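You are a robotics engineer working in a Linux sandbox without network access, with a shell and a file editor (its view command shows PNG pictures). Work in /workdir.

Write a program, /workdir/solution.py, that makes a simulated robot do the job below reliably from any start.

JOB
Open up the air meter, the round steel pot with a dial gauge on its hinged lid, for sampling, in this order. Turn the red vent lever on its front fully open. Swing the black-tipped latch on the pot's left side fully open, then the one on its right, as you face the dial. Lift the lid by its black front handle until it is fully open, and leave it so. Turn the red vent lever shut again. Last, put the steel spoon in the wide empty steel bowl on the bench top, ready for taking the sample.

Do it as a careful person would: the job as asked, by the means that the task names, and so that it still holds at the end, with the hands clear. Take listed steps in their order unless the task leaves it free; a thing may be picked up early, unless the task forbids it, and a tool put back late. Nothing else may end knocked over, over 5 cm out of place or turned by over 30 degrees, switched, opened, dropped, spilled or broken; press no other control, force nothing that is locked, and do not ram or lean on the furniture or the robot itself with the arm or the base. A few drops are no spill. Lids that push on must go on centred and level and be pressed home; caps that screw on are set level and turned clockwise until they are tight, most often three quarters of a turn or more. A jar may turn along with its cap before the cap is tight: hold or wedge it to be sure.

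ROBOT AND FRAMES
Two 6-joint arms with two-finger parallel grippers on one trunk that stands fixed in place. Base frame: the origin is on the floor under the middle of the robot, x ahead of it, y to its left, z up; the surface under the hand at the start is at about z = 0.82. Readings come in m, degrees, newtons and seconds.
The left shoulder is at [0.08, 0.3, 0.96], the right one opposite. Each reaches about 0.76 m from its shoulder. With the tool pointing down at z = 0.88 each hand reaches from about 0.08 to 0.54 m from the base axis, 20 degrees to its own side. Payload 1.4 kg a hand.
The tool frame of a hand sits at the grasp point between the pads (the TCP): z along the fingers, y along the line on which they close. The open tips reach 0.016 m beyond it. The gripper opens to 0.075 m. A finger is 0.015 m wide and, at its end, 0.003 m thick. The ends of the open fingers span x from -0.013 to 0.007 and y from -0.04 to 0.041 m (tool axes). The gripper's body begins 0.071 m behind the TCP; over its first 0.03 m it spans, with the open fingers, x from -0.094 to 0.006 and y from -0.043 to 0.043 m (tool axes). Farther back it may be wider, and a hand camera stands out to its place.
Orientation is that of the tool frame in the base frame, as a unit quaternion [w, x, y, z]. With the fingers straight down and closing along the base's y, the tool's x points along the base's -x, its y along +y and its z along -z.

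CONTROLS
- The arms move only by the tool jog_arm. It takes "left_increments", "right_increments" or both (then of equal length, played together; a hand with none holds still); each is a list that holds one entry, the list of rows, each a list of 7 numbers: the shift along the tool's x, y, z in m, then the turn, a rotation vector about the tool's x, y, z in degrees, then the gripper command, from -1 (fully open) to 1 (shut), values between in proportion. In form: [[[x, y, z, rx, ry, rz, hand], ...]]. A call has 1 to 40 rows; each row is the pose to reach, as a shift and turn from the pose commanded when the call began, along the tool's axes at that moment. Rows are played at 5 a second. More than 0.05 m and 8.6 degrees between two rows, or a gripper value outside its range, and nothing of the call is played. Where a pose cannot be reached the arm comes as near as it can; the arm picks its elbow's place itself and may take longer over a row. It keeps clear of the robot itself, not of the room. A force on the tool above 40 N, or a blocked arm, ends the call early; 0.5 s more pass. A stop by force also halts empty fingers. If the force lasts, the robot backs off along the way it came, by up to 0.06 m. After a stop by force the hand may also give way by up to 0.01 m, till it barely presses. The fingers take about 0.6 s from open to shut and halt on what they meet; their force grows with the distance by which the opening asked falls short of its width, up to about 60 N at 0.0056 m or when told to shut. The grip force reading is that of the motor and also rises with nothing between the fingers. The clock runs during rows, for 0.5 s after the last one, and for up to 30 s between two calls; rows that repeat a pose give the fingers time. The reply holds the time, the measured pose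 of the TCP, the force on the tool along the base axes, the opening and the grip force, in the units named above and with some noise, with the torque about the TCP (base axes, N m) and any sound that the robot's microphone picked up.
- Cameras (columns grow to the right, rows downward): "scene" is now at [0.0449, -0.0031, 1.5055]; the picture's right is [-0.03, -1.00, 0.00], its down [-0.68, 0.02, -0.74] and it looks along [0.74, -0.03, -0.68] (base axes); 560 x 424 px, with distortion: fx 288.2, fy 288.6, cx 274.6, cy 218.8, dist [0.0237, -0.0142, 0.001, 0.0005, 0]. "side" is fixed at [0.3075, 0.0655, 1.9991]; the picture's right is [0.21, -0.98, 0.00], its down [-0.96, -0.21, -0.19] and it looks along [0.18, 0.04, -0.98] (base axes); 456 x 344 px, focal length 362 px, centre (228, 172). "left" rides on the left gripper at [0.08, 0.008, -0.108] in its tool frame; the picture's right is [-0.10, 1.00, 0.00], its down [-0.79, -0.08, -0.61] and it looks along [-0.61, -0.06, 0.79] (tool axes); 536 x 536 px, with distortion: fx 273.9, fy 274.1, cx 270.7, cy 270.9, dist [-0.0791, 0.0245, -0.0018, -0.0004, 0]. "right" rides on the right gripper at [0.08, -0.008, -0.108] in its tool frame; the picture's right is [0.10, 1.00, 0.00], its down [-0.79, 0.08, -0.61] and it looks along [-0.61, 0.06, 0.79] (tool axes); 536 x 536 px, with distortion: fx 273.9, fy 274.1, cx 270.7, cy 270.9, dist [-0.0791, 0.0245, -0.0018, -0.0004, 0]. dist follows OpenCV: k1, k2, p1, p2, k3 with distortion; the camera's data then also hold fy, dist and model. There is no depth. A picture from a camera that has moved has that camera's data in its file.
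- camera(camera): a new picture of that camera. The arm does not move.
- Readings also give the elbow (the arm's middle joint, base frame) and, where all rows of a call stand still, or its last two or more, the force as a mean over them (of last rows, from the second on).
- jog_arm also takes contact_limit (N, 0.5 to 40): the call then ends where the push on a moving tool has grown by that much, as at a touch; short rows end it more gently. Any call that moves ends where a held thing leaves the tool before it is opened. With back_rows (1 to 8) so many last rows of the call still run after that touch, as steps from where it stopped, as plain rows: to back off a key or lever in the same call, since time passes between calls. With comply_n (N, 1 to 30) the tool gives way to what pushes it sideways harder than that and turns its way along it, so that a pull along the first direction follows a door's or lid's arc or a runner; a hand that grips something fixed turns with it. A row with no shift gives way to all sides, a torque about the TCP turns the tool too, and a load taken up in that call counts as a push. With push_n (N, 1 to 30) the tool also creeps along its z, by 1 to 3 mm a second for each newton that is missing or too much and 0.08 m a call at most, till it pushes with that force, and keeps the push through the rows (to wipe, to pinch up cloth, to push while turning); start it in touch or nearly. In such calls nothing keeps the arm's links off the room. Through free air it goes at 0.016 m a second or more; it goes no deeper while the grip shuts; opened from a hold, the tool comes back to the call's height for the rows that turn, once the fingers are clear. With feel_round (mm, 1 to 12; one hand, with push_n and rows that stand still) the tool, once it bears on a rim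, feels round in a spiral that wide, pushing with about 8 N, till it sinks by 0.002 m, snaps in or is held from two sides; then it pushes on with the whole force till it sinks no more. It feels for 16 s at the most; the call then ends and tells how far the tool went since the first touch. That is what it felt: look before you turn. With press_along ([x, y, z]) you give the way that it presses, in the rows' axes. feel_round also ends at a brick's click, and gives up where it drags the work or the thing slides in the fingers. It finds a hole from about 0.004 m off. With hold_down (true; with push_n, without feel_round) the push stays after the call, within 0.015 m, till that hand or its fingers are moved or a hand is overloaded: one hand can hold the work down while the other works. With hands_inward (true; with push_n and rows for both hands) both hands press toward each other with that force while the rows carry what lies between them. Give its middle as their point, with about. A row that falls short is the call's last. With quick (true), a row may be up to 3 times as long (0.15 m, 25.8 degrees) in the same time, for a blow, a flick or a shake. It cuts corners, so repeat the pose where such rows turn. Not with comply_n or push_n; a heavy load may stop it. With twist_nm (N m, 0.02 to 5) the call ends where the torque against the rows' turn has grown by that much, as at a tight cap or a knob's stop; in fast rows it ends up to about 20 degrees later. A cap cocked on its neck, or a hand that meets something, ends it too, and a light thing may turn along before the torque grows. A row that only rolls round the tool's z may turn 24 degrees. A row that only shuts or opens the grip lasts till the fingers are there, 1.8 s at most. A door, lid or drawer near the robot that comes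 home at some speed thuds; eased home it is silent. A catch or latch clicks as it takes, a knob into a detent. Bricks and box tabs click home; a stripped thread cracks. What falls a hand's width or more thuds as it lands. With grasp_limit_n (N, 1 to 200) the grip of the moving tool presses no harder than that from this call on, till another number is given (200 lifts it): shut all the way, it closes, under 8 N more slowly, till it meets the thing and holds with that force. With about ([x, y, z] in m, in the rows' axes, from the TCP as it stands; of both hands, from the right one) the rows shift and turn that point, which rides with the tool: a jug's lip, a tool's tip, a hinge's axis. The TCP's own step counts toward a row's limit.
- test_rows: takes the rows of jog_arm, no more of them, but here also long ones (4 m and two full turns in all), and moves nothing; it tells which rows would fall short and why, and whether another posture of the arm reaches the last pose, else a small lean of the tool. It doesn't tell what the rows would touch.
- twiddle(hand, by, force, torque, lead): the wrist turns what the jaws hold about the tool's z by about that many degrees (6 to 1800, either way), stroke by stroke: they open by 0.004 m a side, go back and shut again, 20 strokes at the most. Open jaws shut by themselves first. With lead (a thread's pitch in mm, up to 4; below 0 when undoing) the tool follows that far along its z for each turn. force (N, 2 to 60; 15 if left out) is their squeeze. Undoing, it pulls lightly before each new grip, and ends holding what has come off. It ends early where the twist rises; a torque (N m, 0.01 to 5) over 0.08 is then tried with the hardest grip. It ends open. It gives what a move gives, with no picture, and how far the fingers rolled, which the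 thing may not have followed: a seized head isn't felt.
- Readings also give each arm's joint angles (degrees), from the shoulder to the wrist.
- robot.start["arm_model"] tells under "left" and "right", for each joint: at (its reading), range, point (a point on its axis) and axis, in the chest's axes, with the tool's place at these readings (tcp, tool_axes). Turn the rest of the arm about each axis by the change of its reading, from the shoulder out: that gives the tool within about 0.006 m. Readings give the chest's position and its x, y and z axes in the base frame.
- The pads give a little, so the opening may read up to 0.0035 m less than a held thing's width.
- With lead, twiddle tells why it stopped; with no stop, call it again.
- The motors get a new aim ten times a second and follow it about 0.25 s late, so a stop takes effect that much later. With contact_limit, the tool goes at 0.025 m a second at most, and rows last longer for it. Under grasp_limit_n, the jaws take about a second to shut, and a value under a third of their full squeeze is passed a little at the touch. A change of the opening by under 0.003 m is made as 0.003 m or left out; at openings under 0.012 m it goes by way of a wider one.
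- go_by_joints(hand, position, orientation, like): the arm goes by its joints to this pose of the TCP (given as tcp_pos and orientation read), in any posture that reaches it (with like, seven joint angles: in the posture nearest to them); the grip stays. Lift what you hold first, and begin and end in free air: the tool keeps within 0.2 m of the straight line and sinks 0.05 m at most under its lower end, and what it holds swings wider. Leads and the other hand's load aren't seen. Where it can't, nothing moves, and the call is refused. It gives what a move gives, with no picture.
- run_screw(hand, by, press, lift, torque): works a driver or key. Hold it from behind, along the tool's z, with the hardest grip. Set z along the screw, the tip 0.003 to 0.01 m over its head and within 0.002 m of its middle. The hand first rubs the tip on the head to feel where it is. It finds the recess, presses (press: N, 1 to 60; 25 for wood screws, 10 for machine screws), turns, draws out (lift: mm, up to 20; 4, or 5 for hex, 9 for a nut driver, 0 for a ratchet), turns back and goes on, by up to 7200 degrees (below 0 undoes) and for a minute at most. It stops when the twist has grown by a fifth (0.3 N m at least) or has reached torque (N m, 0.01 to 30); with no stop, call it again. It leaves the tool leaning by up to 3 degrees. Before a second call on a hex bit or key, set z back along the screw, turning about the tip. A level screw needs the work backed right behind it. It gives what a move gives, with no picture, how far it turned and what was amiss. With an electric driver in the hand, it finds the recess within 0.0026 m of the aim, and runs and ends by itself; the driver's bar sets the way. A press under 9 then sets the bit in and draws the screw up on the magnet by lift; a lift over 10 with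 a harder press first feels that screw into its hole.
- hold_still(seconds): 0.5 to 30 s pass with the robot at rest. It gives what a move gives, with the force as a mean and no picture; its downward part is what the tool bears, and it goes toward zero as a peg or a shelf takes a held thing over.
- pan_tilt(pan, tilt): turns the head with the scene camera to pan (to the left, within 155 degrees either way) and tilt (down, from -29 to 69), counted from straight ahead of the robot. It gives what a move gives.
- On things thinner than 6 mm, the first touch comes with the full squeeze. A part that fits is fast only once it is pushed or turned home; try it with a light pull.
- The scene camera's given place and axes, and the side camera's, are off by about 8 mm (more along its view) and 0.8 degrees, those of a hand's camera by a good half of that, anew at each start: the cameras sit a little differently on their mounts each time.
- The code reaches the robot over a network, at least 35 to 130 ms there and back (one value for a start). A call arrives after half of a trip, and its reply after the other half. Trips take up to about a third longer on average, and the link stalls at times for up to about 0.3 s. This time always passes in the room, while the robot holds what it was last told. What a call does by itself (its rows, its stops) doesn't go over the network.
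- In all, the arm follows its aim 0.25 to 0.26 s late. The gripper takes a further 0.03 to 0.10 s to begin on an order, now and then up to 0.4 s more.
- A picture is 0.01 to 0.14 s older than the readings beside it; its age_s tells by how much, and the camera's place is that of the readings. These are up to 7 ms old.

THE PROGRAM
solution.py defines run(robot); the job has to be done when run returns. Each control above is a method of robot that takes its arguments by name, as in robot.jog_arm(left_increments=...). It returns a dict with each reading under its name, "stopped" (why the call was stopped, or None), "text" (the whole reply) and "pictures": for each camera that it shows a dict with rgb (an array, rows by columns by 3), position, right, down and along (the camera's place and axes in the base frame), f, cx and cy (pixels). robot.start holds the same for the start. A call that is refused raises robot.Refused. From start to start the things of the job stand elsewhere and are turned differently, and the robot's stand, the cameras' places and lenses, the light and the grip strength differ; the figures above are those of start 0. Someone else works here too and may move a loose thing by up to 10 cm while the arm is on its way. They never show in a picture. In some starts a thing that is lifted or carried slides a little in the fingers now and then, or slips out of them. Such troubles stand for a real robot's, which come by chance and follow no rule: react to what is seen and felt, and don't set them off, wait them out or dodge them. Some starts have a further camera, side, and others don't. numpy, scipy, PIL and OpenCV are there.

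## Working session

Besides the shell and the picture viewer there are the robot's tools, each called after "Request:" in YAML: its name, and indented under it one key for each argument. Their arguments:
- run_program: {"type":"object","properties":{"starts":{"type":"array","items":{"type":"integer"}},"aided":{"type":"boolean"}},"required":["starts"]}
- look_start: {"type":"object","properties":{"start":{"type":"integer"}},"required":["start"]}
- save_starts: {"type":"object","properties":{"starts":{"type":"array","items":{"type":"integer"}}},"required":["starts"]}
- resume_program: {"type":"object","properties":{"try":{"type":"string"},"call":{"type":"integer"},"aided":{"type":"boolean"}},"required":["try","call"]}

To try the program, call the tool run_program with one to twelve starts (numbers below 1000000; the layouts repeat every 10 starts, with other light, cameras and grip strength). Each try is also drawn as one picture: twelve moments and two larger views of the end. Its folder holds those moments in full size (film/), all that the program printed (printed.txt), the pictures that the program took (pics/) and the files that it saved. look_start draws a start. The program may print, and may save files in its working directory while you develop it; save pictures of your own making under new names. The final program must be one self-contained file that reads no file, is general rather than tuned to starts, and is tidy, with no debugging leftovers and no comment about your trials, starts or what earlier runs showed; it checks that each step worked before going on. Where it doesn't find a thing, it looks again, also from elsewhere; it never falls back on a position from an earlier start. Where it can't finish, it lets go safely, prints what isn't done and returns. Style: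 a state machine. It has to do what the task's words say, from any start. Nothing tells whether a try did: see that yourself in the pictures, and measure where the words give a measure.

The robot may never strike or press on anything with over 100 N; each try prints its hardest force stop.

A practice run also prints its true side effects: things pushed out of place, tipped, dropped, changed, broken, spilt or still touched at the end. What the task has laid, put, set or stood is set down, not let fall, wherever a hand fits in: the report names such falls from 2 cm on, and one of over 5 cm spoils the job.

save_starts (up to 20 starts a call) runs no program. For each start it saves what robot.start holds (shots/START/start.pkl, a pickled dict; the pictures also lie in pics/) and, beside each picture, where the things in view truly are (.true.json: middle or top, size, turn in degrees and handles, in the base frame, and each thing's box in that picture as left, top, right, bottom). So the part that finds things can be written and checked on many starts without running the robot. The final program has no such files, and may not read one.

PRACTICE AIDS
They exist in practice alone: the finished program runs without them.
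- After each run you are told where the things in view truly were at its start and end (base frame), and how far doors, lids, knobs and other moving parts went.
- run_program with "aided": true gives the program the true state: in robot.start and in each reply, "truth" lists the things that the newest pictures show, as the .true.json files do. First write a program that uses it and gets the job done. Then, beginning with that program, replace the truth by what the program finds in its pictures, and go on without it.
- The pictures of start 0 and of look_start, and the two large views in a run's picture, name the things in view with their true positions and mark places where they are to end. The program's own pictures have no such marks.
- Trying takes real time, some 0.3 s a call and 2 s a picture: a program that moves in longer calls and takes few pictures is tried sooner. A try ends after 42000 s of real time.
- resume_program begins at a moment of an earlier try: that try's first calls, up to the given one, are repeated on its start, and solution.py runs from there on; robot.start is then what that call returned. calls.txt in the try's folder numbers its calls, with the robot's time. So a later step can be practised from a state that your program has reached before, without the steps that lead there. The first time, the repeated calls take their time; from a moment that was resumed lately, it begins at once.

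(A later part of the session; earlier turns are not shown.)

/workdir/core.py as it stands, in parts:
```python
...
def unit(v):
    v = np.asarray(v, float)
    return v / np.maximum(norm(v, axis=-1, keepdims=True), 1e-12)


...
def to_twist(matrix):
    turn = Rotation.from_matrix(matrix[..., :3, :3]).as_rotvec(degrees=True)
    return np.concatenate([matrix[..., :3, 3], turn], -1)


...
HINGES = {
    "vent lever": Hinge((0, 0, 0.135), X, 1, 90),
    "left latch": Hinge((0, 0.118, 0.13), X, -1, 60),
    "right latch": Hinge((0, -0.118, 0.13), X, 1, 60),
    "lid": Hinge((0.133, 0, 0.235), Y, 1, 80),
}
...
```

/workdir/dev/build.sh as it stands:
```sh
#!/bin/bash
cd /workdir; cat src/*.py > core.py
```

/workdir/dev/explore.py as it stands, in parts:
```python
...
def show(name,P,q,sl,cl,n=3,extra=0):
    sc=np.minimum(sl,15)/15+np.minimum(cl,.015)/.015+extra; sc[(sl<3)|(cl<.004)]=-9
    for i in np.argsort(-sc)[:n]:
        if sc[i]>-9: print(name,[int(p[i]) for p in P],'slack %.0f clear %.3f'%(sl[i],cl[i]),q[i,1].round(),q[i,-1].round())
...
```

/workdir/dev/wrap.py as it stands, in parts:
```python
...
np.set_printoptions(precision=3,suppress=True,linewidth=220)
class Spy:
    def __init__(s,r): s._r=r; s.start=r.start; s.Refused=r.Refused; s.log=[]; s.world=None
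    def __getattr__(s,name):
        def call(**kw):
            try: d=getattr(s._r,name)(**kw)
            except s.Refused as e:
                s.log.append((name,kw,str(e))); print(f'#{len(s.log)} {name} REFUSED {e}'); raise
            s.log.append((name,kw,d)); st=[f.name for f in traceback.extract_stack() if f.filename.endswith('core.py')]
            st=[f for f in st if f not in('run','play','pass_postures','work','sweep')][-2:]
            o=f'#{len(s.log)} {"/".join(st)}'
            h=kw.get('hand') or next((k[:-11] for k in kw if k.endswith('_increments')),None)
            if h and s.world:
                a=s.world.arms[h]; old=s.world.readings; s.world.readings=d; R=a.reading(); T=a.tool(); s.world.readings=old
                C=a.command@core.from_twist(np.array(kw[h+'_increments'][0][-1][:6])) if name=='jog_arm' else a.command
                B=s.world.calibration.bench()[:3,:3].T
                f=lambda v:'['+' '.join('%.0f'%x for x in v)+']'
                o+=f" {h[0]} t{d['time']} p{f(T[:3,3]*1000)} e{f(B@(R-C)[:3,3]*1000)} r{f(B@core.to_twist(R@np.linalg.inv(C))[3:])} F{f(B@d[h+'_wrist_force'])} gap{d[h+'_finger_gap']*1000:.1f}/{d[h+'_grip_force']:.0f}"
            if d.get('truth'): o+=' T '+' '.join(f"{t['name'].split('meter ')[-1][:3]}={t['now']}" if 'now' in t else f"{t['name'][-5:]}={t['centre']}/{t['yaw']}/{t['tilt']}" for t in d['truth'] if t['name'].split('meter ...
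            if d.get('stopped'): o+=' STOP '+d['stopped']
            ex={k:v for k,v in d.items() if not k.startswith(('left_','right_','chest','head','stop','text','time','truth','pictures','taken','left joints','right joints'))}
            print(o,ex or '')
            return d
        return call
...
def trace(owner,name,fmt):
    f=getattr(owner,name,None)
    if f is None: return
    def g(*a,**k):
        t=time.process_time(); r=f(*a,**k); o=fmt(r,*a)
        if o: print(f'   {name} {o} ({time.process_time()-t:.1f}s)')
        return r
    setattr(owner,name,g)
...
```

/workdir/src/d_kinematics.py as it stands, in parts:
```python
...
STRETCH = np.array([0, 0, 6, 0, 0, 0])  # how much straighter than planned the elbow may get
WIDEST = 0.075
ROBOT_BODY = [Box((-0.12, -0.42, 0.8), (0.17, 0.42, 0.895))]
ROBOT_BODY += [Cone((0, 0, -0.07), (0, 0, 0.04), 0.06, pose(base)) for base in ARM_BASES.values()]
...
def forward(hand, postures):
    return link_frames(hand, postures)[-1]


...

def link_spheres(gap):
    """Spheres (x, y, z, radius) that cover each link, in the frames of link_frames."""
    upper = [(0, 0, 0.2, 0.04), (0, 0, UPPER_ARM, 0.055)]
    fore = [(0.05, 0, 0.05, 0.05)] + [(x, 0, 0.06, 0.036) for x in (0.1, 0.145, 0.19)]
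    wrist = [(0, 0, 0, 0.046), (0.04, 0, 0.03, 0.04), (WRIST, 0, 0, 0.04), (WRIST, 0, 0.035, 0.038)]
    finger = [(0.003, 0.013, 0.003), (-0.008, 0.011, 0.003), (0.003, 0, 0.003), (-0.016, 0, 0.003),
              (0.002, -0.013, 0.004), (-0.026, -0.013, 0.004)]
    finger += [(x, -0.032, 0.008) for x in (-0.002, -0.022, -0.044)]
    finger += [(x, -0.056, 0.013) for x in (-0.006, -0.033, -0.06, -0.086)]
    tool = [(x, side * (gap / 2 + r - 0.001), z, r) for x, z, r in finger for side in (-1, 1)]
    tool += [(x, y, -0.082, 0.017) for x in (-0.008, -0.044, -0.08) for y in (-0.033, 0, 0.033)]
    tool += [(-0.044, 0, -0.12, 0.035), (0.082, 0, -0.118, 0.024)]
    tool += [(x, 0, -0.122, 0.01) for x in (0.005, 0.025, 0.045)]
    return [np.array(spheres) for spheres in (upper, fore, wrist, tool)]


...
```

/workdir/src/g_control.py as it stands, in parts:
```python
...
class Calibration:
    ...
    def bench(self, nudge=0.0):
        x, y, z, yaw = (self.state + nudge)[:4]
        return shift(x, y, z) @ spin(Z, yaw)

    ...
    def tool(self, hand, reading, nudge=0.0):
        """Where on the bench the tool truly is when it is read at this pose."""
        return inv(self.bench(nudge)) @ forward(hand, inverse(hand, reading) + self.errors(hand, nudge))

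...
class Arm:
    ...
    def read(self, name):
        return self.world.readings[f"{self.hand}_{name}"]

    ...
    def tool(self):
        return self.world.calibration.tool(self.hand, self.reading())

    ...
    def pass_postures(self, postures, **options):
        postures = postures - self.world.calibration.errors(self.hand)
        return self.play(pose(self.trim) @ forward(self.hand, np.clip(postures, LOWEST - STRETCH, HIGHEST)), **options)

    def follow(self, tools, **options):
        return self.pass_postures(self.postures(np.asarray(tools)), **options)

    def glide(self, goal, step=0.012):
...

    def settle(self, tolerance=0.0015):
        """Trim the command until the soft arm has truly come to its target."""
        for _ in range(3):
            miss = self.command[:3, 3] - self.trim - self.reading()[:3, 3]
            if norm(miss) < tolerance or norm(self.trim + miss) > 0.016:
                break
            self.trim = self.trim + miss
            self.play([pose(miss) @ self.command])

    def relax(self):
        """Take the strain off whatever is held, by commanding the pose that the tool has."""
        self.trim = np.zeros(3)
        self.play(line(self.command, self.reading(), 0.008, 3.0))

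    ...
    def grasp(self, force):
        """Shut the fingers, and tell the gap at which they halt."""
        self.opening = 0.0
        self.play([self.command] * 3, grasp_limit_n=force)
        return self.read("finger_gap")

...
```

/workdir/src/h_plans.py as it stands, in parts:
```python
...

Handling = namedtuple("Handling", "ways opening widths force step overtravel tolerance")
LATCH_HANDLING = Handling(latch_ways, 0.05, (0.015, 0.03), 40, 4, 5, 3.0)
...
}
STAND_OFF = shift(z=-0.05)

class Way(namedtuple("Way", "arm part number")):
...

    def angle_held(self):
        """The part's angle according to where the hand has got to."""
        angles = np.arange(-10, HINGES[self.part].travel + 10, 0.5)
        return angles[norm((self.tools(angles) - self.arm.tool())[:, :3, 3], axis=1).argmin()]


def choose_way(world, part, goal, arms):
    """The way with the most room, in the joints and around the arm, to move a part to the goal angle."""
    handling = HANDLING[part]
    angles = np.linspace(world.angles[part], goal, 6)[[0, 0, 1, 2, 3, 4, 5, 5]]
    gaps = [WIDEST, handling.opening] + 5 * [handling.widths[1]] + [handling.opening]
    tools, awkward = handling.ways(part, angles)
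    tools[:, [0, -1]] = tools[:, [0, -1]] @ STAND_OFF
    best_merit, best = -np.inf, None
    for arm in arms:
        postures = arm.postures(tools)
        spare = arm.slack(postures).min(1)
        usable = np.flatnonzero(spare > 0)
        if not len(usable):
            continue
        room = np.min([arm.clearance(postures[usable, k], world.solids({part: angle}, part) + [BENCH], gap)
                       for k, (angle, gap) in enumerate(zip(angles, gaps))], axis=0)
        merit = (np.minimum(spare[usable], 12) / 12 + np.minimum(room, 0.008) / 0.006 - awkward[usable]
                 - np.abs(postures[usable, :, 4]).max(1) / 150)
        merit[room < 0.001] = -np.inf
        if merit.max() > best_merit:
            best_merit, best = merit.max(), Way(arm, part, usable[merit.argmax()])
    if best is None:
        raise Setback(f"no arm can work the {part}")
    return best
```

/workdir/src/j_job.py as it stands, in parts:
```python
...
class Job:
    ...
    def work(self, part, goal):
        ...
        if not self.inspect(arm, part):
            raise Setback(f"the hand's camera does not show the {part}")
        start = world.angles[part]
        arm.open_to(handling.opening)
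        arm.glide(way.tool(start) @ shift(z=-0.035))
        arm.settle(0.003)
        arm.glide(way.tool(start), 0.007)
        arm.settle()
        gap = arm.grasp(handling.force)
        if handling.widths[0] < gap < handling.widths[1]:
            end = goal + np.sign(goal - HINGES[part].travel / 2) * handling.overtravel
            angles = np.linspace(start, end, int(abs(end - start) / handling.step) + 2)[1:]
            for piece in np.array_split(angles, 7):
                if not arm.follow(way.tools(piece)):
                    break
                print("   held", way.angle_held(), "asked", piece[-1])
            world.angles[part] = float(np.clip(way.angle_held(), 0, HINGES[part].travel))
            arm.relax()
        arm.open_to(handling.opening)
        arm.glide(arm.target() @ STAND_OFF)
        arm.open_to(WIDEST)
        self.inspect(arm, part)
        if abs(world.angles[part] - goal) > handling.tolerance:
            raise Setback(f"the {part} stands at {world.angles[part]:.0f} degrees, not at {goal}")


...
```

```bash
cd /workdir; python3 - <<'E'
p='src/d_kinematics.py'; s=open(p).read()
s=s.replace('''WIDEST = 0.075
''','''STIFFNESS = np.array([80, 80, 80, 20, 12, 10])  # N m per radian
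WIDEST = 0.075
''')
s=s.replace('''def link_spheres(gap):''','''def windup(hand, postures, forces):
    """How far the soft joints must be sent beyond these postures for the tool to exert these forces."""
    places = forward(hand, postures[:, None] + np.degrees(1e-4) * np.eye(7, 6))[..., :3, 3]
    levers = (places[:, :6] - places[:, 6:]) / 1e-4
    return np.degrees((levers * forces[:, None]).sum(-1) / STIFFNESS)


def link_spheres(gap):''')
open(p,'w').write(s)

p='src/g_control.py'; s=open(p).read()
s=s.replace('''    def follow(self, tools, **options):
        return self.pass_postures(self.postures(np.asarray(tools)), **options)
''','''    def follow(self, tools, forces=np.zeros((1, 3)), **options):
        """Pass through these poses while pushing with these forces."""
        postures = self.postures(np.asarray(tools))
        forces = forces @ self.world.calibration.bench()[:3, :3].T
        return self.pass_postures(postures + windup(self.hand, postures, forces), **options)
''')
s=s.replace("def settle(self, tolerance=0.0015)","def settle(self, tolerance=0.0025)")
open(p,'w').write(s)

p='src/h_plans.py'; s=open(p).read()
a=s.index('Handling = namedtuple'); b=s.index('STAND_OFF =')
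s=s[:a]+'''# opening: of the fingers as they come; widths: at which they may halt; stride: degrees in one move.
Handling = namedtuple("Handling", "ways opening widths squeeze stride")
LATCH_HANDLING = Handling(latch_ways, 0.05, (0.015, 0.031), 60, 10)
HANDLING = {
    "vent lever": Handling(lever_ways, 0.04, (0.008, 0.02), 60, 16),
    "left latch": LATCH_HANDLING,
    "right latch": LATCH_HANDLING,
    "lid": Handling(lid_ways, 0.034, (0.006, 0.017), 30, 5),
}
HARDEST_PULL = 32
'''+s[b:]
a=s.index('    def angle_held'); b=s.index('def choose_way')
s=s[:a]+'''    def lead(self, start, goal):
        """Draw the held part on to a stop, pulling harder while it lags. Gives the angle that the hand felt."""
        sense, stride = np.sign(goal - HINGES[self.part].travel / 2), HANDLING[self.part].stride
        hold = inv(self.tool(start)) @ self.arm.tool()
        scale = np.arange(-10, HINGES[self.part].travel + 10, 0.25)
        asked, felt, pull = start, start, 0.0
        for _ in range(50):
            ahead = felt + sense * min(stride, max(sense * (goal - felt), 0) + 0.4 * stride)
            harder = pull + 3 * (sense * (asked - felt) / stride - 0.1)
            angles, pulls = np.linspace((asked, pull), (ahead, harder), 4)[1:].T
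            tools = self.tools(angles) @ hold
            along = unit((self.tools(angles + 0.1 * sense) @ hold - tools)[:, :3, 3])
            unhindered = self.arm.follow(tools, pulls[:, None] * along)
            before, asked, pull = felt, ahead, harder
            felt = scale[norm((self.tools(scale) @ hold - self.arm.tool())[:, :3, 3], axis=1).argmin()]
            print(f"      asked {asked:.1f} felt {felt:.1f} pull {pull:.1f} off {to_twist(inv(self.tool(felt) @ hold) @ self.arm.tool()) * (1000, 1000, 1000, 1, 1, 1) // 1}")  # DEBUG
            at_stop = sense * (goal - felt) < 0.3 * stride and sense * (felt - before) < 0.08 * stride
            lost = sense * (felt - goal) > 6 or self.arm.read("finger_gap") < HANDLING[self.part].widths[0]
            if at_stop or lost or pull > HARDEST_PULL or not unhindered:
                break
        return felt


'''+s[b:]
open(p,'w').write(s)

p='src/j_job.py'; s=open(p).read()
a=s.index('        gap = arm.grasp'); b=s.index('            arm.relax()')
s=s[:a]+'''        if handling.widths[0] < arm.grasp(handling.squeeze) < handling.widths[1]:
            world.angles[part] = float(np.clip(way.lead(start, goal), 0, HINGES[part].travel))
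'''+s[b:]
s=s.replace("handling.tolerance","2.5")
open(p,'w').write(s)

p='dev/wrap.py'; s=open(p).read()
s=s.replace("""f"{t['name'].split('meter ')[-1][:3]}={t['now']}" if""","""f"{t['now']}" if""")
s=s.replace("""st=[f for f in st if f not in('run','play','pass_postures','work','sweep')][-2:]""","""st=[f for f in st if f not in('run','play','pass_postures','work','sweep','follow')][-1:]""")
open(p,'w').write(s)
E
dev/build.sh
```

```text
(no output)
```

```bash
cd /workdir; python3 - <<'E'
# dev prints go to a file (trace.txt), so that replies stay short
p='dev/wrap.py'; s=open(p).read()
s=s.replace("class Spy:","""import builtins
_out=None
def print(*a):
    global _out
    _out=_out or open('trace.txt','w'); builtins.print(*a,file=_out,flush=True)
    if a and not str(a[0]).startswith((' ','#')): builtins.print(*a)
core.print=print
class Spy:""",1)
open(p,'w').write(s)
E
```

```text
(no output)
```

Request:
run_program:
  starts: [0]
  aided: true

```text
start 0: the program ran to its end; ended at 221 s after 141 calls; force stops 0; side effects: empty bowl was pushed out of place; picture: runs/006_start0/film.png
truly, at the start (base frame, m): air content meter petcock middle [0.437, 0.15, 0.983], turned to 0.0 degrees (shut 0.0, open 90.0); air content meter left clamp middle [0.58, 0.284, 1.016], turned to 0.0 degrees (shut 0.0, open 60.0); air content meter right clamp middle [0.58, 0.016, 1.016], turned to 0.0 degrees (shut 0.0, open 60.0); air content meter lid middle [0.577, 0.148, 1.082], turned to -0.0 degrees (shut 0.0, open 80.0); sampling spoon middle [0.528, -0.1, 0.829], turned -44.0 degrees; weighing bowl middle [0.546, -0.292, 0.86], turned 170.0 degrees; island south second drawer middle [0.537, -0.4, 0.673], slid to 0.0 (shut 0.0,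 open 0.26); air content meter main valve button middle [0.54, 0.215, 1.095], slid to -0.0 (shut 0.0, open 0.004); rag middle [0.614, 0.41, 0.826], its own corners [[0.607, 0.46, 0.821], [0.527, 0.397, 0.821], [0.576, 0.335, 0.821], [0.706, 0.376, 0.821]], 68% lying open; porous stone middle [0.497, 0.13, 0.655], turned -131.0 degrees; porous stone middle [0.544, 0.207, 0.655], turned -23.0 degrees; island south first drawer middle [0.537, 0.15, 0.673], slid to 0.0 (shut 0.0, open 0.26); air content meter gauge needle middle [0.522, 0.155, 1.16], turned to -0.0 degrees (shut 0.0, open 270.0)
truly, at the end (base frame, m): air content meter petcock middle [0.437, 0.15, 0.983], turned to -0.0 degrees (shut 0.0, open 90.0); air content meter left clamp middle [0.58, 0.333, 0.969], turned to 60.0 degrees (shut 0.0, open 60.0); air content meter right clamp middle [0.58, -0.033, 0.969], turned to 60.0 degrees (shut 0.0, open 60.0); air content meter lid middle [0.716, 0.148, 1.194], turned to 80.0 degrees (shut 0.0, open 80.0); sampling spoon middle [0.528, -0.1, 0.829], turned -44.0 degrees; weighing bowl middle [0.486, -0.312, 0.86], turned -112.0 degrees; rag middle [0.614, 0.41, 0.826], its own corners [[0.607, 0.46, 0.821], [0.527, 0.397, 0.821], [0.576, 0.335, 0.821], [0.706, 0.376, 0.821]], 68% lying open; drop-hammer tester hammer middle [0.581, -0.5, 1.305], slid to 0.299 (shut -0.045, open 0.3); island south second drawer middle [0.537, -0.4, 0.673], slid to 0.0 (shut 0.0, open 0.26)
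truly, parts that move: air content meter petcock turns from 0 (shut) to 90 (open) degrees: 0 at the start, 0 to 90 on the way, -0 at the end; air content meter left clamp turns from 0 (shut) to 60 (open) degrees: 0 at the start, 0 to 60 on the way, 60 at the end; air content meter right clamp turns from 0 (shut) to 60 (open) degrees: 0 at the start, 0 to 60 on the way, 60 at the end; air content meter lid turns from 0 (shut) to 80 (open) degrees: -0 at the start, -0 to 80 on the way, 80 at the end; island south second drawer slides from 0 (shut) to 260 (open) mm: 0 at the start, 0 to 0 on the way, 0 at the end; air content meter main valve button slides from 0 (shut) to 4 (open) mm: -0 at the start, -0 to -0 on the way, -0 at the end; island south first drawer slides from 0 (shut) to 260 (open) mm: 0 at the start, 0 to 0 on the way, 0 at the end; air content meter gauge needle turns from 0 (shut) to 270 (open) degrees: -0 at the start, -0 to -0 on the way, -0 at the end
```

```bash
cd /workdir; cat > dev/show.sh <<'E'
#!/bin/bash
# joins the lead lines; usage: show.sh run from to
awk '/^      asked/{printf " |%s", substr($0,7); next}{printf "\n%s", $0}' /workdir/runs/$1*/trace.txt | sed -e 's/ t[0-9.]* / /; s/\. / /g; s/  */ /g; s/\.\]/]/g' | awk -v a=${2:-0} -v b=${3:-9999} '/^#/{n=substr($1,2)+0} n>=a&&n<=b'
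E
chmod +x dev/show.sh; dev/show.sh 006 | grep -v -E '^#[0-9]+ (view|open_to|settle)|update' | tail -n +10 | cut -c1-170
```

```text
 fit_fingers 0.83 [-3.3 2.7 4.9] [-0 -0.2 -0.1] (0.4s)
 refind_meter 0.79 [-7.8 1.3 -1.8] [-0.4 0.1 1.2] (0.5s)
 choose_way vent lever left 26 [-34 2 156 -73 29 3] [-47 22 145 -70 42 85] (0.0s)
#9 travel l p[-195 4 174] e[1 -1 1] r[0 -0 -0] F[-1 1 4] gap75.1/0 T 0.0 0.0 0.0 -0.0 
 refind_meter 0.77 [-2.1 5.1 -3 ] [ 0.4 0.6 -0.5] (0.5s)
 read_angle vent lever 0.0 (0.2s)
#12 glide l p[-183 4 175] e[-3 1 -0] r[-0 -0 -0] F[-4 -0 0] gap40.0/0 T 0.0 0.0 0.0 -0.0 
#13 glide l p[-149 2 178] e[-3 2 0] r[-0 -0 -0] F[-3 0 1] gap40.0/0 T 0.0 0.0 0.0 -0.0 
#15 grasp l p[-146 1 177] e[-3 3 -1] r[0 -0 1] F[-4 1 2] gap16.3/60 T 0.4 0.0 0.0 -0.0 
#16 lead l p[-146 -8 176] e[-4 3 -0] r[-4 -0 1] F[-7 4 -0] gap15.9/60 T 11.6 0.0 0.0 -0.0 |asked 16.0 felt 12.8 pull -0.3 off [ 0 -1 -1 -2 0 -1]
#17 lead l p[-145 -16 173] e[-3 5 1] r[-5 -0 1] F[-6 5 2] gap15.9/60 T 23.6 0.0 0.0 -0.0 |asked 28.8 felt 24.5 pull 0.0 off [ 0 0 0 -2 0 -1]
#18 lead l p[-146 -24 169] e[-3 5 3] r[-5 -1 2] F[-6 4 -0] gap15.9/60 T 35.4 0.0 0.0 -0.0 |asked 40.5 felt 37.0 pull 0.5 off [ 0 -1 -1 -2 0 -2]
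#19 lead l p[-146 -31 163] e[-3 6 5] r[-5 -1 2] F[-6 4 1] gap15.9/60 T 47.5 0.0 0.0 -0.0 |asked 53.0 felt 49.2 pull 0.9 off [ 0 0 -1 -2 0 -2]
#20 lead l p[-145 -36 156] e[-2 5 7] r[-6 -2 2] F[-6 4 1] gap15.9/60 T 59.5 0.0 0.0 -0.0 |asked 65.2 felt 61.2 pull 1.3 off [ 0 -1 0 -2 0 -2]
#21 lead l p[-146 -39 149] e[-2 4 10] r[-6 -2 1] F[-7 4 1] gap15.9/60 T 71.1 0.0 0.0 -0.0 |asked 77.2 felt 73.0 pull 1.7 off [ 0 0 -1 -2 0 -2]
#22 lead l p[-145 -41 140] e[-2 2 12] r[-7 -3 1] F[-4 4 6] gap15.9/60 T 82.8 0.0 0.0 -0.0 |asked 89.0 felt 84.5 pull 2.2 off [ 0 -1 0 -2 0 -2]
#23 lead l p[-145 -40 135] e[-1 1 15] r[-7 -3 1] F[-5 3 2] gap15.9/60 T 90.0 0.0 0.0 -0.0 |asked 96.4 felt 92.0 pull 2.8 off [ 1 -1 0 -2 0 -2]
#24 lead l p[-145 -40 135] e[-1 -0 18] r[-9 -4 1] F[-4 2 3] gap15.9/60 T 90.0 0.0 0.0 -0.0 |asked 98.4 felt 92.2 pull 3.3 off [ 1 -1 0 -2 0 -2]
#25 relax l p[-145 -40 136] e[-0 0 1] r[-0 -0 0] F[-1 -0 0] gap15.9/60 T 90.0 0.0 0.0 -0.0 
#27 glide l p[-194 -36 135] e[1 -0 -2] r[1 1 0] F[2 -0 -0] gap40.0/0 T 90.0 0.0 0.0 -0.0 
 refind_meter 0.77 [2.2 1.8 1.2] [ 0.2 -0.4 -0.7] (0.5s)
 read_angle vent lever 90.0 (0.2s)
 choose_way left latch left 540 [ 7 27 64 54 -9 -84] [ 26 44 80 28 -68 -102] (0.2s)
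#30 travel l p[-34 149 274] e[-2 -1 1] r[1 -1 -0] F[-6 -2 -5] gap74.7/0 T 90.0 0.0 0.0 -0.0 
 refind_meter 0.78 [6.1 4.7 4 ] [-0.1 -1.6 0.1] (0.4s)
 read_angle left latch 0.0 (0.2s)
#33 glide l p[-25 147 266] e[-3 -2 6] r[0 -0 0] F[-2 -1 1] gap50.0/0 T 90.0 0.0 0.0 -0.0 
#35 glide l p[-2 150 231] e[-2 2 6] r[0 -0 -0] F[6 1 4] gap50.0/0 T 90.0 0.0 0.0 -0.0 
#37 grasp l p[-1 146 229] e[0 2 3] r[-0 -0 -0] F[-1 0 0] gap26.6/60 T 90.0 0.0 0.0 -0.0 
#38 lead l p[-0 151 228] e[-1 -7 10] r[3 -2 -2] F[7 -1 8] gap27.0/60 T 90.0 1.3 0.0 -0.0 |asked 10.0 felt 3.0 pull -0.3 off [-1 -1 -1 1 4 0]
#39 lead l p[-0 154 226] e[-1 -18 18] r[3 -3 -4] F[-3 -5 3] gap27.0/60 T 90.0 2.5 0.0 -0.0 |asked 13.0 felt 5.0 pull 1.5 off [-1 -1 -1 1 5 0]
#40 lead l p[-0 158 224] e[-1 -28 26] r[1 -5 -6] F[-4 -7 3] gap27.0/60 T 90.0 3.9 0.0 -0.0 |asked 15.0 felt 7.2 pull 3.6 off [-1 -1 0 2 6 0]
#41 lead l p[0 164 222] e[0 -35 33] r[-1 -6 -8] F[6 -3 10] gap27.0/60 T 90.0 7.2 0.0 -0.0 |asked 17.2 felt 10.8 pull 5.6 off [-1 -1 0 1 5 1]
#42 lead l p[0 179 212] e[1 -31 36] r[-5 -5 -5] F[3 -1 7] gap27.0/60 T 90.0 17.4 0.0 -0.0 |asked 20.8 felt 20.8 pull 7.3 off [ 0 -1 0 0 1 0]
#43 lead l p[0 194 198] e[2 -23 37] r[-4 -5 -4] F[-5 -6 4] gap27.0/60 T 90.0 29.0 0.0 -0.0 |asked 30.8 felt 32.5 pull 7.0 off [ 0 -1 1 0 -1 0]
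#44 lead l p[1 206 180] e[2 -14 36] r[-4 -4 -3] F[1 -1 6] gap26.6/60 T 90.0 41.6 0.0 -0.0 |asked 42.5 felt 44.5 pull 6.2 off [-1 -1 1 -1 -2 0]
#45 lead l p[1 215 161] e[1 -7 32] r[-2 -4 -2] F[1 1 6] gap26.6/60 T 90.0 53.5 0.0 -0.0 |asked 54.5 felt 56.5 pull 5.2 off [ 0 -1 1 -1 -2 0]
#46 lead l p[1 218 150] e[0 -3 32] r[-0 -5 -2] F[-2 0 7] gap26.6/60 T 90.0 60.0 0.0 -0.0 |asked 64.0 felt 63.0 pull 4.3 off [ 0 -1 1 0 0 0]
#47 lead l p[2 218 149] e[0 -3 37] r[1 -7 -3] F[-3 2 9] gap26.6/60 T 90.0 60.0 0.0 -0.0 |asked 67.0 felt 63.2 pull 4.3 off [ 0 -2 2 0 3 1]
#48 relax l p[1 217 152] e[-1 -1 2] r[-0 -0 -0] F[-3 -5 0] gap26.6/60 T 90.0 60.0 0.0 -0.0 
#50 glide l p[-28 256 163] e[-0 -1 2] r[0 -0 0] F[-3 -5 0] gap49.6/0 T 90.0 60.0 0.0 -0.0 
 refind_meter 0.82 [-1.1 -1.8 2.6] [-0.2 0.2 -0.1] (0.4s)
 read_angle left latch 60.0 (0.2s)
#53 travel l p[-295 235 204] e[3 2 2] r[-0 -1 0] F[0 1 1] gap74.7/0 T 90.0 60.0 0.0 -0.0 
#54 travel r p[-296 -256 246] e[-1 -2 -2] r[-0 1 -0] F[-1 0 -1] gap75.1/0 T 90.0 60.0 0.0 -0.0 
 fit_fingers 0.90 [-2 1.5 -1.6] [-0.2 0.1 0.2] (0.4s)
 refind_meter 0.77 [1.2 0.8 5.1] [ 0.3 -0.4 2.1] (0.5s)
 choose_way right latch right 504 [ 31 39 51 42 9 -67] [ 13 38 113 -69 43 -13] (0.2s)
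#56 travel r p[-32 -184 266] e[-4 -2 4] r[0 -0 -0] F[-6 -2 -3] gap75.1/0 T 90.0 60.0 0.0 -0.0 
 refind_meter 0.73 [ 0.1 -4.5 -3.2] [-0.7 0.1 -0.2] (0.5s)
 read_angle right latch 0.5 (0.2s)
#59 glide r p[-24 -176 255] e[-4 -1 4] r[-0 -0 -0] F[-4 -2 -0] gap50.0/0 T 90.0 60.0 0.0 -0.0 
#63 glide r p[-1 -162 226] e[-3 -4 1] r[-0 0 -0] F[-7 -4 -3] gap50.0/0 T 90.0 60.0 0.0 -0.0 
#67 grasp r p[2 -158 225] e[4 -1 -3] r[-0 -0 -0] F[7 3 3] gap27.8/60 T 90.0 60.0 0.3 -0.0 
#68 lead r p[4 -163 222] e[5 7 4] r[-2 -3 2] F[5 5 1] gap28.1/60 T 90.0 60.0 2.3 -0.0 |asked 10.5 felt 4.0 pull -0.3 off [ 0 -2 2 2 -6 -1]
#69 lead r p[5 -165 220] e[5 19 15] r[-1 -6 5] F[9 7 4] gap28.1/60 T 90.0 60.0 3.2 -0.0 |asked 14.0 felt 5.2 pull 1.4 off [ 1 -3 2 4 -9 -2]
#70 lead r p[6 -167 219] e[4 30 29] r[1 -8 7] F[9 9 6] gap28.1/60 T 90.0 60.0 4.2 -0.0 |asked 15.2 felt 7.0 pull 3.7 off [ 1 -3 3 4 -9 -2]
#71 lead r p[7 -171 216] e[4 39 41] r[2 -10 9] F[3 7 5] gap28.1/60 T 90.0 60.0 6.2 -0.0 |asked 17.0 felt 9.2 pull 5.8 off [ 1 -3 4 3 -8 -3]
#72 lead r p[6 -178 211] e[5 43 53] r[4 -10 8] F[3 6 6] gap28.1/60 T 90.0 60.0 11.1 -0.0 |asked 19.2 felt 14.5 pull 7.9 off [ 1 -3 3 2 -6 -2]
#73 lead r p[5 -197 194] e[6 33 54] r[7 -7 5] F[3 5 7] gap27.4/60 T 90.0 60.0 25.3 -0.0 |asked 24.5 felt 28.5 pull 9.0 off [ 1 -2 2 -1 2 0]
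#74 lead r p[5 -210 174] e[10 19 50] r[4 -7 3] F[4 4 6] gap27.4/60 T 90.0 60.0 39.4 -0.0 |asked 38.5 felt 42.2 pull 7.5 off [ 1 -2 2 -1 3 0]
#75 lead r p[5 -217 152] e[11 9 41] r[2 -6 1] F[11 4 6] gap27.4/60 T 90.0 60.0 52.7 -0.0 |asked 52.2 felt 55.0 pull 6.1 off [ 0 -2 3 -1 2 0]
#76 lead r p[5 -218 140] e[12 3 40] r[1 -7 -1] F[8 5 6] gap27.8/60 T 90.0 60.0 60.0 -0.0 |asked 64.0 felt 62.2 pull 5.0 off [ 1 -2 3 0 -2 0]
#77 lead r p[6 -218 140] e[13 2 45] r[-0 -9 -1] F[9 3 6] gap27.8/60 T 90.0 60.0 60.0 -0.0 |asked 66.2 felt 62.2 pull 5.2 off [ 1 -2 4 1 -4 -1]
#78 relax r p[6 -218 142] e[1 0 2] r[0 -0 -0] F[4 1 0] gap27.8/60 T 90.0 60.0 60.0 -0.0 
#80 glide r p[-23 -254 122] e[-1 4 -6] r[0 1 1] F[5 3 -4] gap49.6/0 T 90.0 60.0 60.0 -0.0 
 refind_meter 0.70 [ 1.1 -1.7 2 ] [ 0 -0.7 -0.7] (0.4s)
 read_angle right latch None (0.2s)
#83 travel r p[-302 -529 201] e[3 -1 -1] r[0 0 0] F[1 -0 -0] gap74.7/0 T 90.0 60.0 60.0 -0.0 
 choose_way lid left 98 [-22 -21 151 -30 13 -94] [-11 31 45 4 1 -88] (0.1s)
#84 travel l p[-209 1 244] e[-2 -2 3] r[0 -0 -0] F[-1 0 3] gap74.7/0 T 90.0 60.0 60.0 -0.0 
 refind_meter 0.79 [-0.4 2.9 4 ] [0.3 0.5 0.1] (0.4s)
 read_angle lid 0.0 (0.5s)
#87 glide l p[-196 0 234] e[-3 0 -6] r[0 0 -0] F[-3 -1 -4] gap34.0/0 T 90.0 60.0 60.0 -0.0 
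#90 glide l p[-159 -6 230] e[-2 0 -5] r[-0 1 0] F[-5 0 0] gap34.0/0 T 90.0 60.0 60.0 -0.0 
#92 grasp l p[-158 -7 233] e[-1 -0 -5] r[0 0 0] F[-0 -1 -1] gap11.8/27 T 90.0 60.0 60.0 -0.0 
#93 lead l p[-157 -6 234] e[-2 0 -27] r[0 5 0] F[-1 -0 -4] gap11.8/27 T 90.0 60.0 60.0 -0.0 |asked 5.0 felt 0.0 pull -0.3 off [-1 -1 0 -4 -1 -1]
#94 lead l p[-157 -6 234] e[-4 0 -48] r[2 8 -0] F[2 -1 -2] gap11.8/26 T 90.0 60.0 60.0 -0.0 |asked 5.0 felt 0.2 pull 2.4 off [-1 -1 0 -5 -1 -1]
#95 lead l p[-157 -7 235] e[-4 -1 -69] r[4 11 -0] F[1 -1 -9] gap11.8/27 T 90.0 60.0 60.0 0.0 |asked 5.2 felt 0.5 pull 5.0 off [ 0 0 0 -5 -1 -1]
#96 lead l p[-157 -6 238] e[-3 -0 -87] r[6 14 -1] F[2 -2 -14] gap11.8/26 T 90.0 60.0 60.0 0.4 |asked 5.5 felt 1.0 pull 7.5 off [-1 -1 0 -5 -1 -1]
#97 lead l p[-157 -6 246] e[-1 -1 -101] r[7 17 -1] F[0 -2 -12] gap11.8/27 T 90.0 60.0 60.0 1.9 |asked 6.0 felt 2.5 pull 9.9 off [-2 -1 0 -5 -1 -1]
#98 lead l p[-156 -6 265] e[1 -4 -104] r[8 17 -1] F[-2 1 -12] gap11.8/27 T 90.0 60.0 60.0 5.5 |asked 7.5 felt 6.2 pull 11.7 off [-1 0 -1 -4 -1 -1]
#99 lead l p[-153 -5 289] e[3 -6 -102] r[8 16 -1] F[-3 -1 -12] gap11.8/27 T 90.0 60.0 60.0 10.4 |asked 11.2 felt 11.0 pull 12.1 off [-2 -1 -1 -3 -1 -1]
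#100 lead l p[-148 -5 316] e[5 -8 -95] r[8 15 -1] F[-2 -0 -12] gap11.8/27 T 90.0 60.0 60.0 16.0 |asked 16.0 felt 16.5 pull 12.0 off [-2 -1 -2 -2 -1 -1]
#101 lead l p[-139 -5 345] e[6 -10 -85] r[7 14 -2] F[-2 -0 -11] gap11.8/28 T 90.0 60.0 60.0 21.9 |asked 21.5 felt 22.2 pull 11.4 off [-2 -2 -3 -2 -1 -1]
#102 lead l p[-128 -4 370] e[5 -10 -76] r[6 12 -2] F[-9 0 -11] gap11.8/27 T 90.0 60.0 60.0 27.5 |asked 27.2 felt 27.8 pull 10.6 off [-2 -2 -3 -2 -1 -1]
#103 lead l p[-113 -5 396] e[5 -11 -66] r[6 11 -2] F[-8 2 -11] gap11.8/27 T 90.0 60.0 60.0 33.5 |asked 32.8 felt 33.5 pull 10.0 off [-2 -2 -3 -2 -1 -1]
#104 lead l p[-96 -5 418] e[3 -11 -56] r[5 9 -2] F[-6 -0 -8] gap11.8/27 T 90.0 60.0 60.0 39.1 |asked 38.5 felt 39.0 pull 9.3 off [-2 -2 -3 -2 -1 -1]
#105 lead l p[-77 -5 439] e[2 -11 -46] r[4 7 -2] F[-11 -1 -9] gap11.8/28 T 90.0 60.0 60.0 44.7 |asked 44.0 felt 44.5 pull 8.7 off [-2 -2 -2 -1 -1 0]
#106 lead l p[-56 -5 458] e[1 -11 -36] r[3 5 -2] F[-7 1 -6] gap11.8/27 T 90.0 60.0 60.0 50.3 |asked 49.5 felt 50.2 pull 8.1 off [-2 -1 -2 -1 -1 0]
#107 lead l p[-33 -5 475] e[-2 -11 -26] r[2 4 -2] F[-8 -0 -6] gap11.8/27 T 90.0 60.0 60.0 55.9 |asked 55.2 felt 55.8 pull 7.3 off [-2 -1 -1 -1 -1 0]
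#108 lead l p[-8 -5 490] e[-3 -10 -17] r[2 3 -2] F[-6 -1 -4] gap11.8/27 T 90.0 60.0 60.0 61.5 |asked 60.8 felt 61.2 pull 6.8 off [-2 -1 -1 -1 -1 0]
#109 lead l p[17 -5 502] e[-5 -10 -9] r[1 1 -2] F[-7 0 -4] gap11.8/26 T 90.0 60.0 60.0 66.9 |asked 66.2 felt 66.8 pull 6.2 off [-2 -1 -1 -1 -1 0]
#110 lead l p[44 -5 513] e[-5 -9 -1] r[1 0 -2] F[-6 -0 -6] gap11.5/26 T 90.0 60.0 60.0 72.7 |asked 71.8 felt 72.8 pull 5.6 off [-2 -1 -1 -1 -1 0]
#111 lead l p[73 -6 521] e[-7 -8 5] r[0 -1 -1] F[-8 -0 -4] gap11.5/26 T 90.0 60.0 60.0 78.5 |asked 77.8 felt 78.5 pull 4.7 off [-1 -1 -1 -1 -1 0]
#112 lead l p[83 -6 521] e[-18 -7 4] r[1 3 -3] F[-20 4 -7] gap11.5/27 T 90.0 60.0 60.0 80.0 |asked 82.0 felt 80.5 pull 3.9 off [-1 0 -1 -4 1 0]
#113 lead l p[84 -7 521] e[-22 -9 6] r[1 3 -4] F[-17 5 -3] gap11.5/26 T 90.0 60.0 60.0 80.0 |asked 82.5 felt 80.5 pull 4.5 off [ 0 0 0 -5 2 0]
#114 relax l p[81 -9 523] e[-3 -2 2] r[-0 0 -1] F[5 -0 3] gap11.5/26 T 90.0 60.0 60.0 80.0 
#116 glide l p[39 2 510] e[4 -2 -6] r[0 1 -0] F[8 -2 6] gap34.4/0 T 90.0 60.0 60.0 80.0 
 refind_meter 0.92 [-1.1 0.5 0.6] [ 0.2 -0.7 -0.1] (0.3s)
 read_angle lid 80.0 (0.5s)
 choose_way vent lever left 27 [-49 23 142 -68 49 84] [-33 -5 154 -59 29 0] (0.0s)
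#119 travel l p[-195 -45 141] e[1 -2 2] r[-0 0 -0] F[-0 -1 2] gap74.4/0 T 90.0 60.0 60.0 80.0 
 refind_meter 0.86 [1.7 2.1 0.4] [-0 -1.1 -1.3] (0.3s)
 read_angle vent lever 90.0 (0.1s)
#122 glide l p[-182 -41 142] e[-1 2 3] r[-0 -0 -0] F[-3 3 3] gap40.0/0 T 90.0 60.0 60.0 80.0 
#125 glide l p[-147 -44 137] e[-2 2 1] r[-1 -0 0] F[-2 2 2] gap40.0/0 T 90.0 60.0 60.0 80.0 
#126 grasp l p[-146 -45 137] e[-2 1 2] r[-0 -0 0] F[-3 2 2] gap15.9/60 T 89.3 60.0 60.0 80.0 
#127 lead l p[-146 -45 145] e[-1 2 -3] r[5 0 0] F[3 -4 -3] gap16.3/60 T 79.4 60.0 60.0 80.0 |asked 74.0 felt 79.8 pull -0.3 off [-1 0 0 0 0 -1]
#128 lead l p[-146 -42 153] e[-1 0 -6] r[5 1 -0] F[1 -3 0] gap16.3/60 T 68.9 60.0 60.0 80.0 |asked 63.8 felt 69.2 pull 0.5 off [-1 0 0 0 0 -1]
#129 lead l p[-146 -37 161] e[-2 -2 -7] r[5 1 -1] F[3 -6 -1] gap15.9/60 T 58.1 60.0 60.0 80.0 |asked 53.2 felt 57.8 pull 1.2 off [-1 -1 0 0 0 0]
#130 lead l p[-145 -31 168] e[-2 -5 -7] r[5 1 -1] F[3 -6 -0] gap16.3/60 T 46.2 60.0 60.0 80.0 |asked 41.8 felt 45.5 pull 1.8 off [-1 0 0 0 0 0]
#131 lead l p[-145 -23 174] e[-2 -7 -5] r[4 1 -2] F[2 -8 -4] gap15.9/60 T 33.4 60.0 60.0 80.0 |asked 29.5 felt 32.8 pull 2.2 off [-1 0 1 0 0 0]
#132 lead l p[-145 -13 179] e[-2 -9 -2] r[4 1 -2] F[2 -7 0] gap15.9/60 T 20.4 60.0 60.0 80.0 |asked 16.8 felt 19.5 pull 2.5 off [-1 0 1 -1 0 1]
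#133 lead l p[-145 -2 182] e[-1 -10 3] r[2 -0 -3] F[-2 -5 -0] gap15.9/60 T 6.3 60.0 60.0 80.0 |asked 3.5 felt 5.5 pull 2.7 off [-2 0 1 -1 -1 1]
#134 lead l p[-145 3 181] e[-1 -13 6] r[5 -1 -3] F[1 -9 5] gap16.3/60 T -0.0 60.0 60.0 80.0 |asked -6.4 felt -1.2 pull 2.8 off [-1 0 1 0 -1 1]
#135 lead l p[-145 3 181] e[-1 -17 7] r[6 -1 -4] F[0 -9 3] gap16.3/60 T -0.0 60.0 60.0 80.0 |asked -7.7 felt -1.8 pull 3.4 off [-1 0 1 0 -1 1]
#136 relax l p[-145 2 182] e[-0 -2 1] r[1 -0 -1] F[-0 -6 1] gap16.3/60 T -0.0 60.0 60.0 80.0 
#138 glide l p[-192 9 182] e[2 1 1] r[-0 -1 -0] F[6 -2 -2] gap40.0/0 T -0.0 60.0 60.0 80.0 
 refind_meter 0.80 [0.5 0.5 1.4] [-0.2 -0.3 0.2] (0.3s)
 read_angle vent lever 0.5 (0.1s)
#141 travel l p[-298 232 199] e[1 0 -3] r[0 0 0] F[1 -1 -3] gap75.1/0 T -0.0 60.0 60.0 80.0 
```

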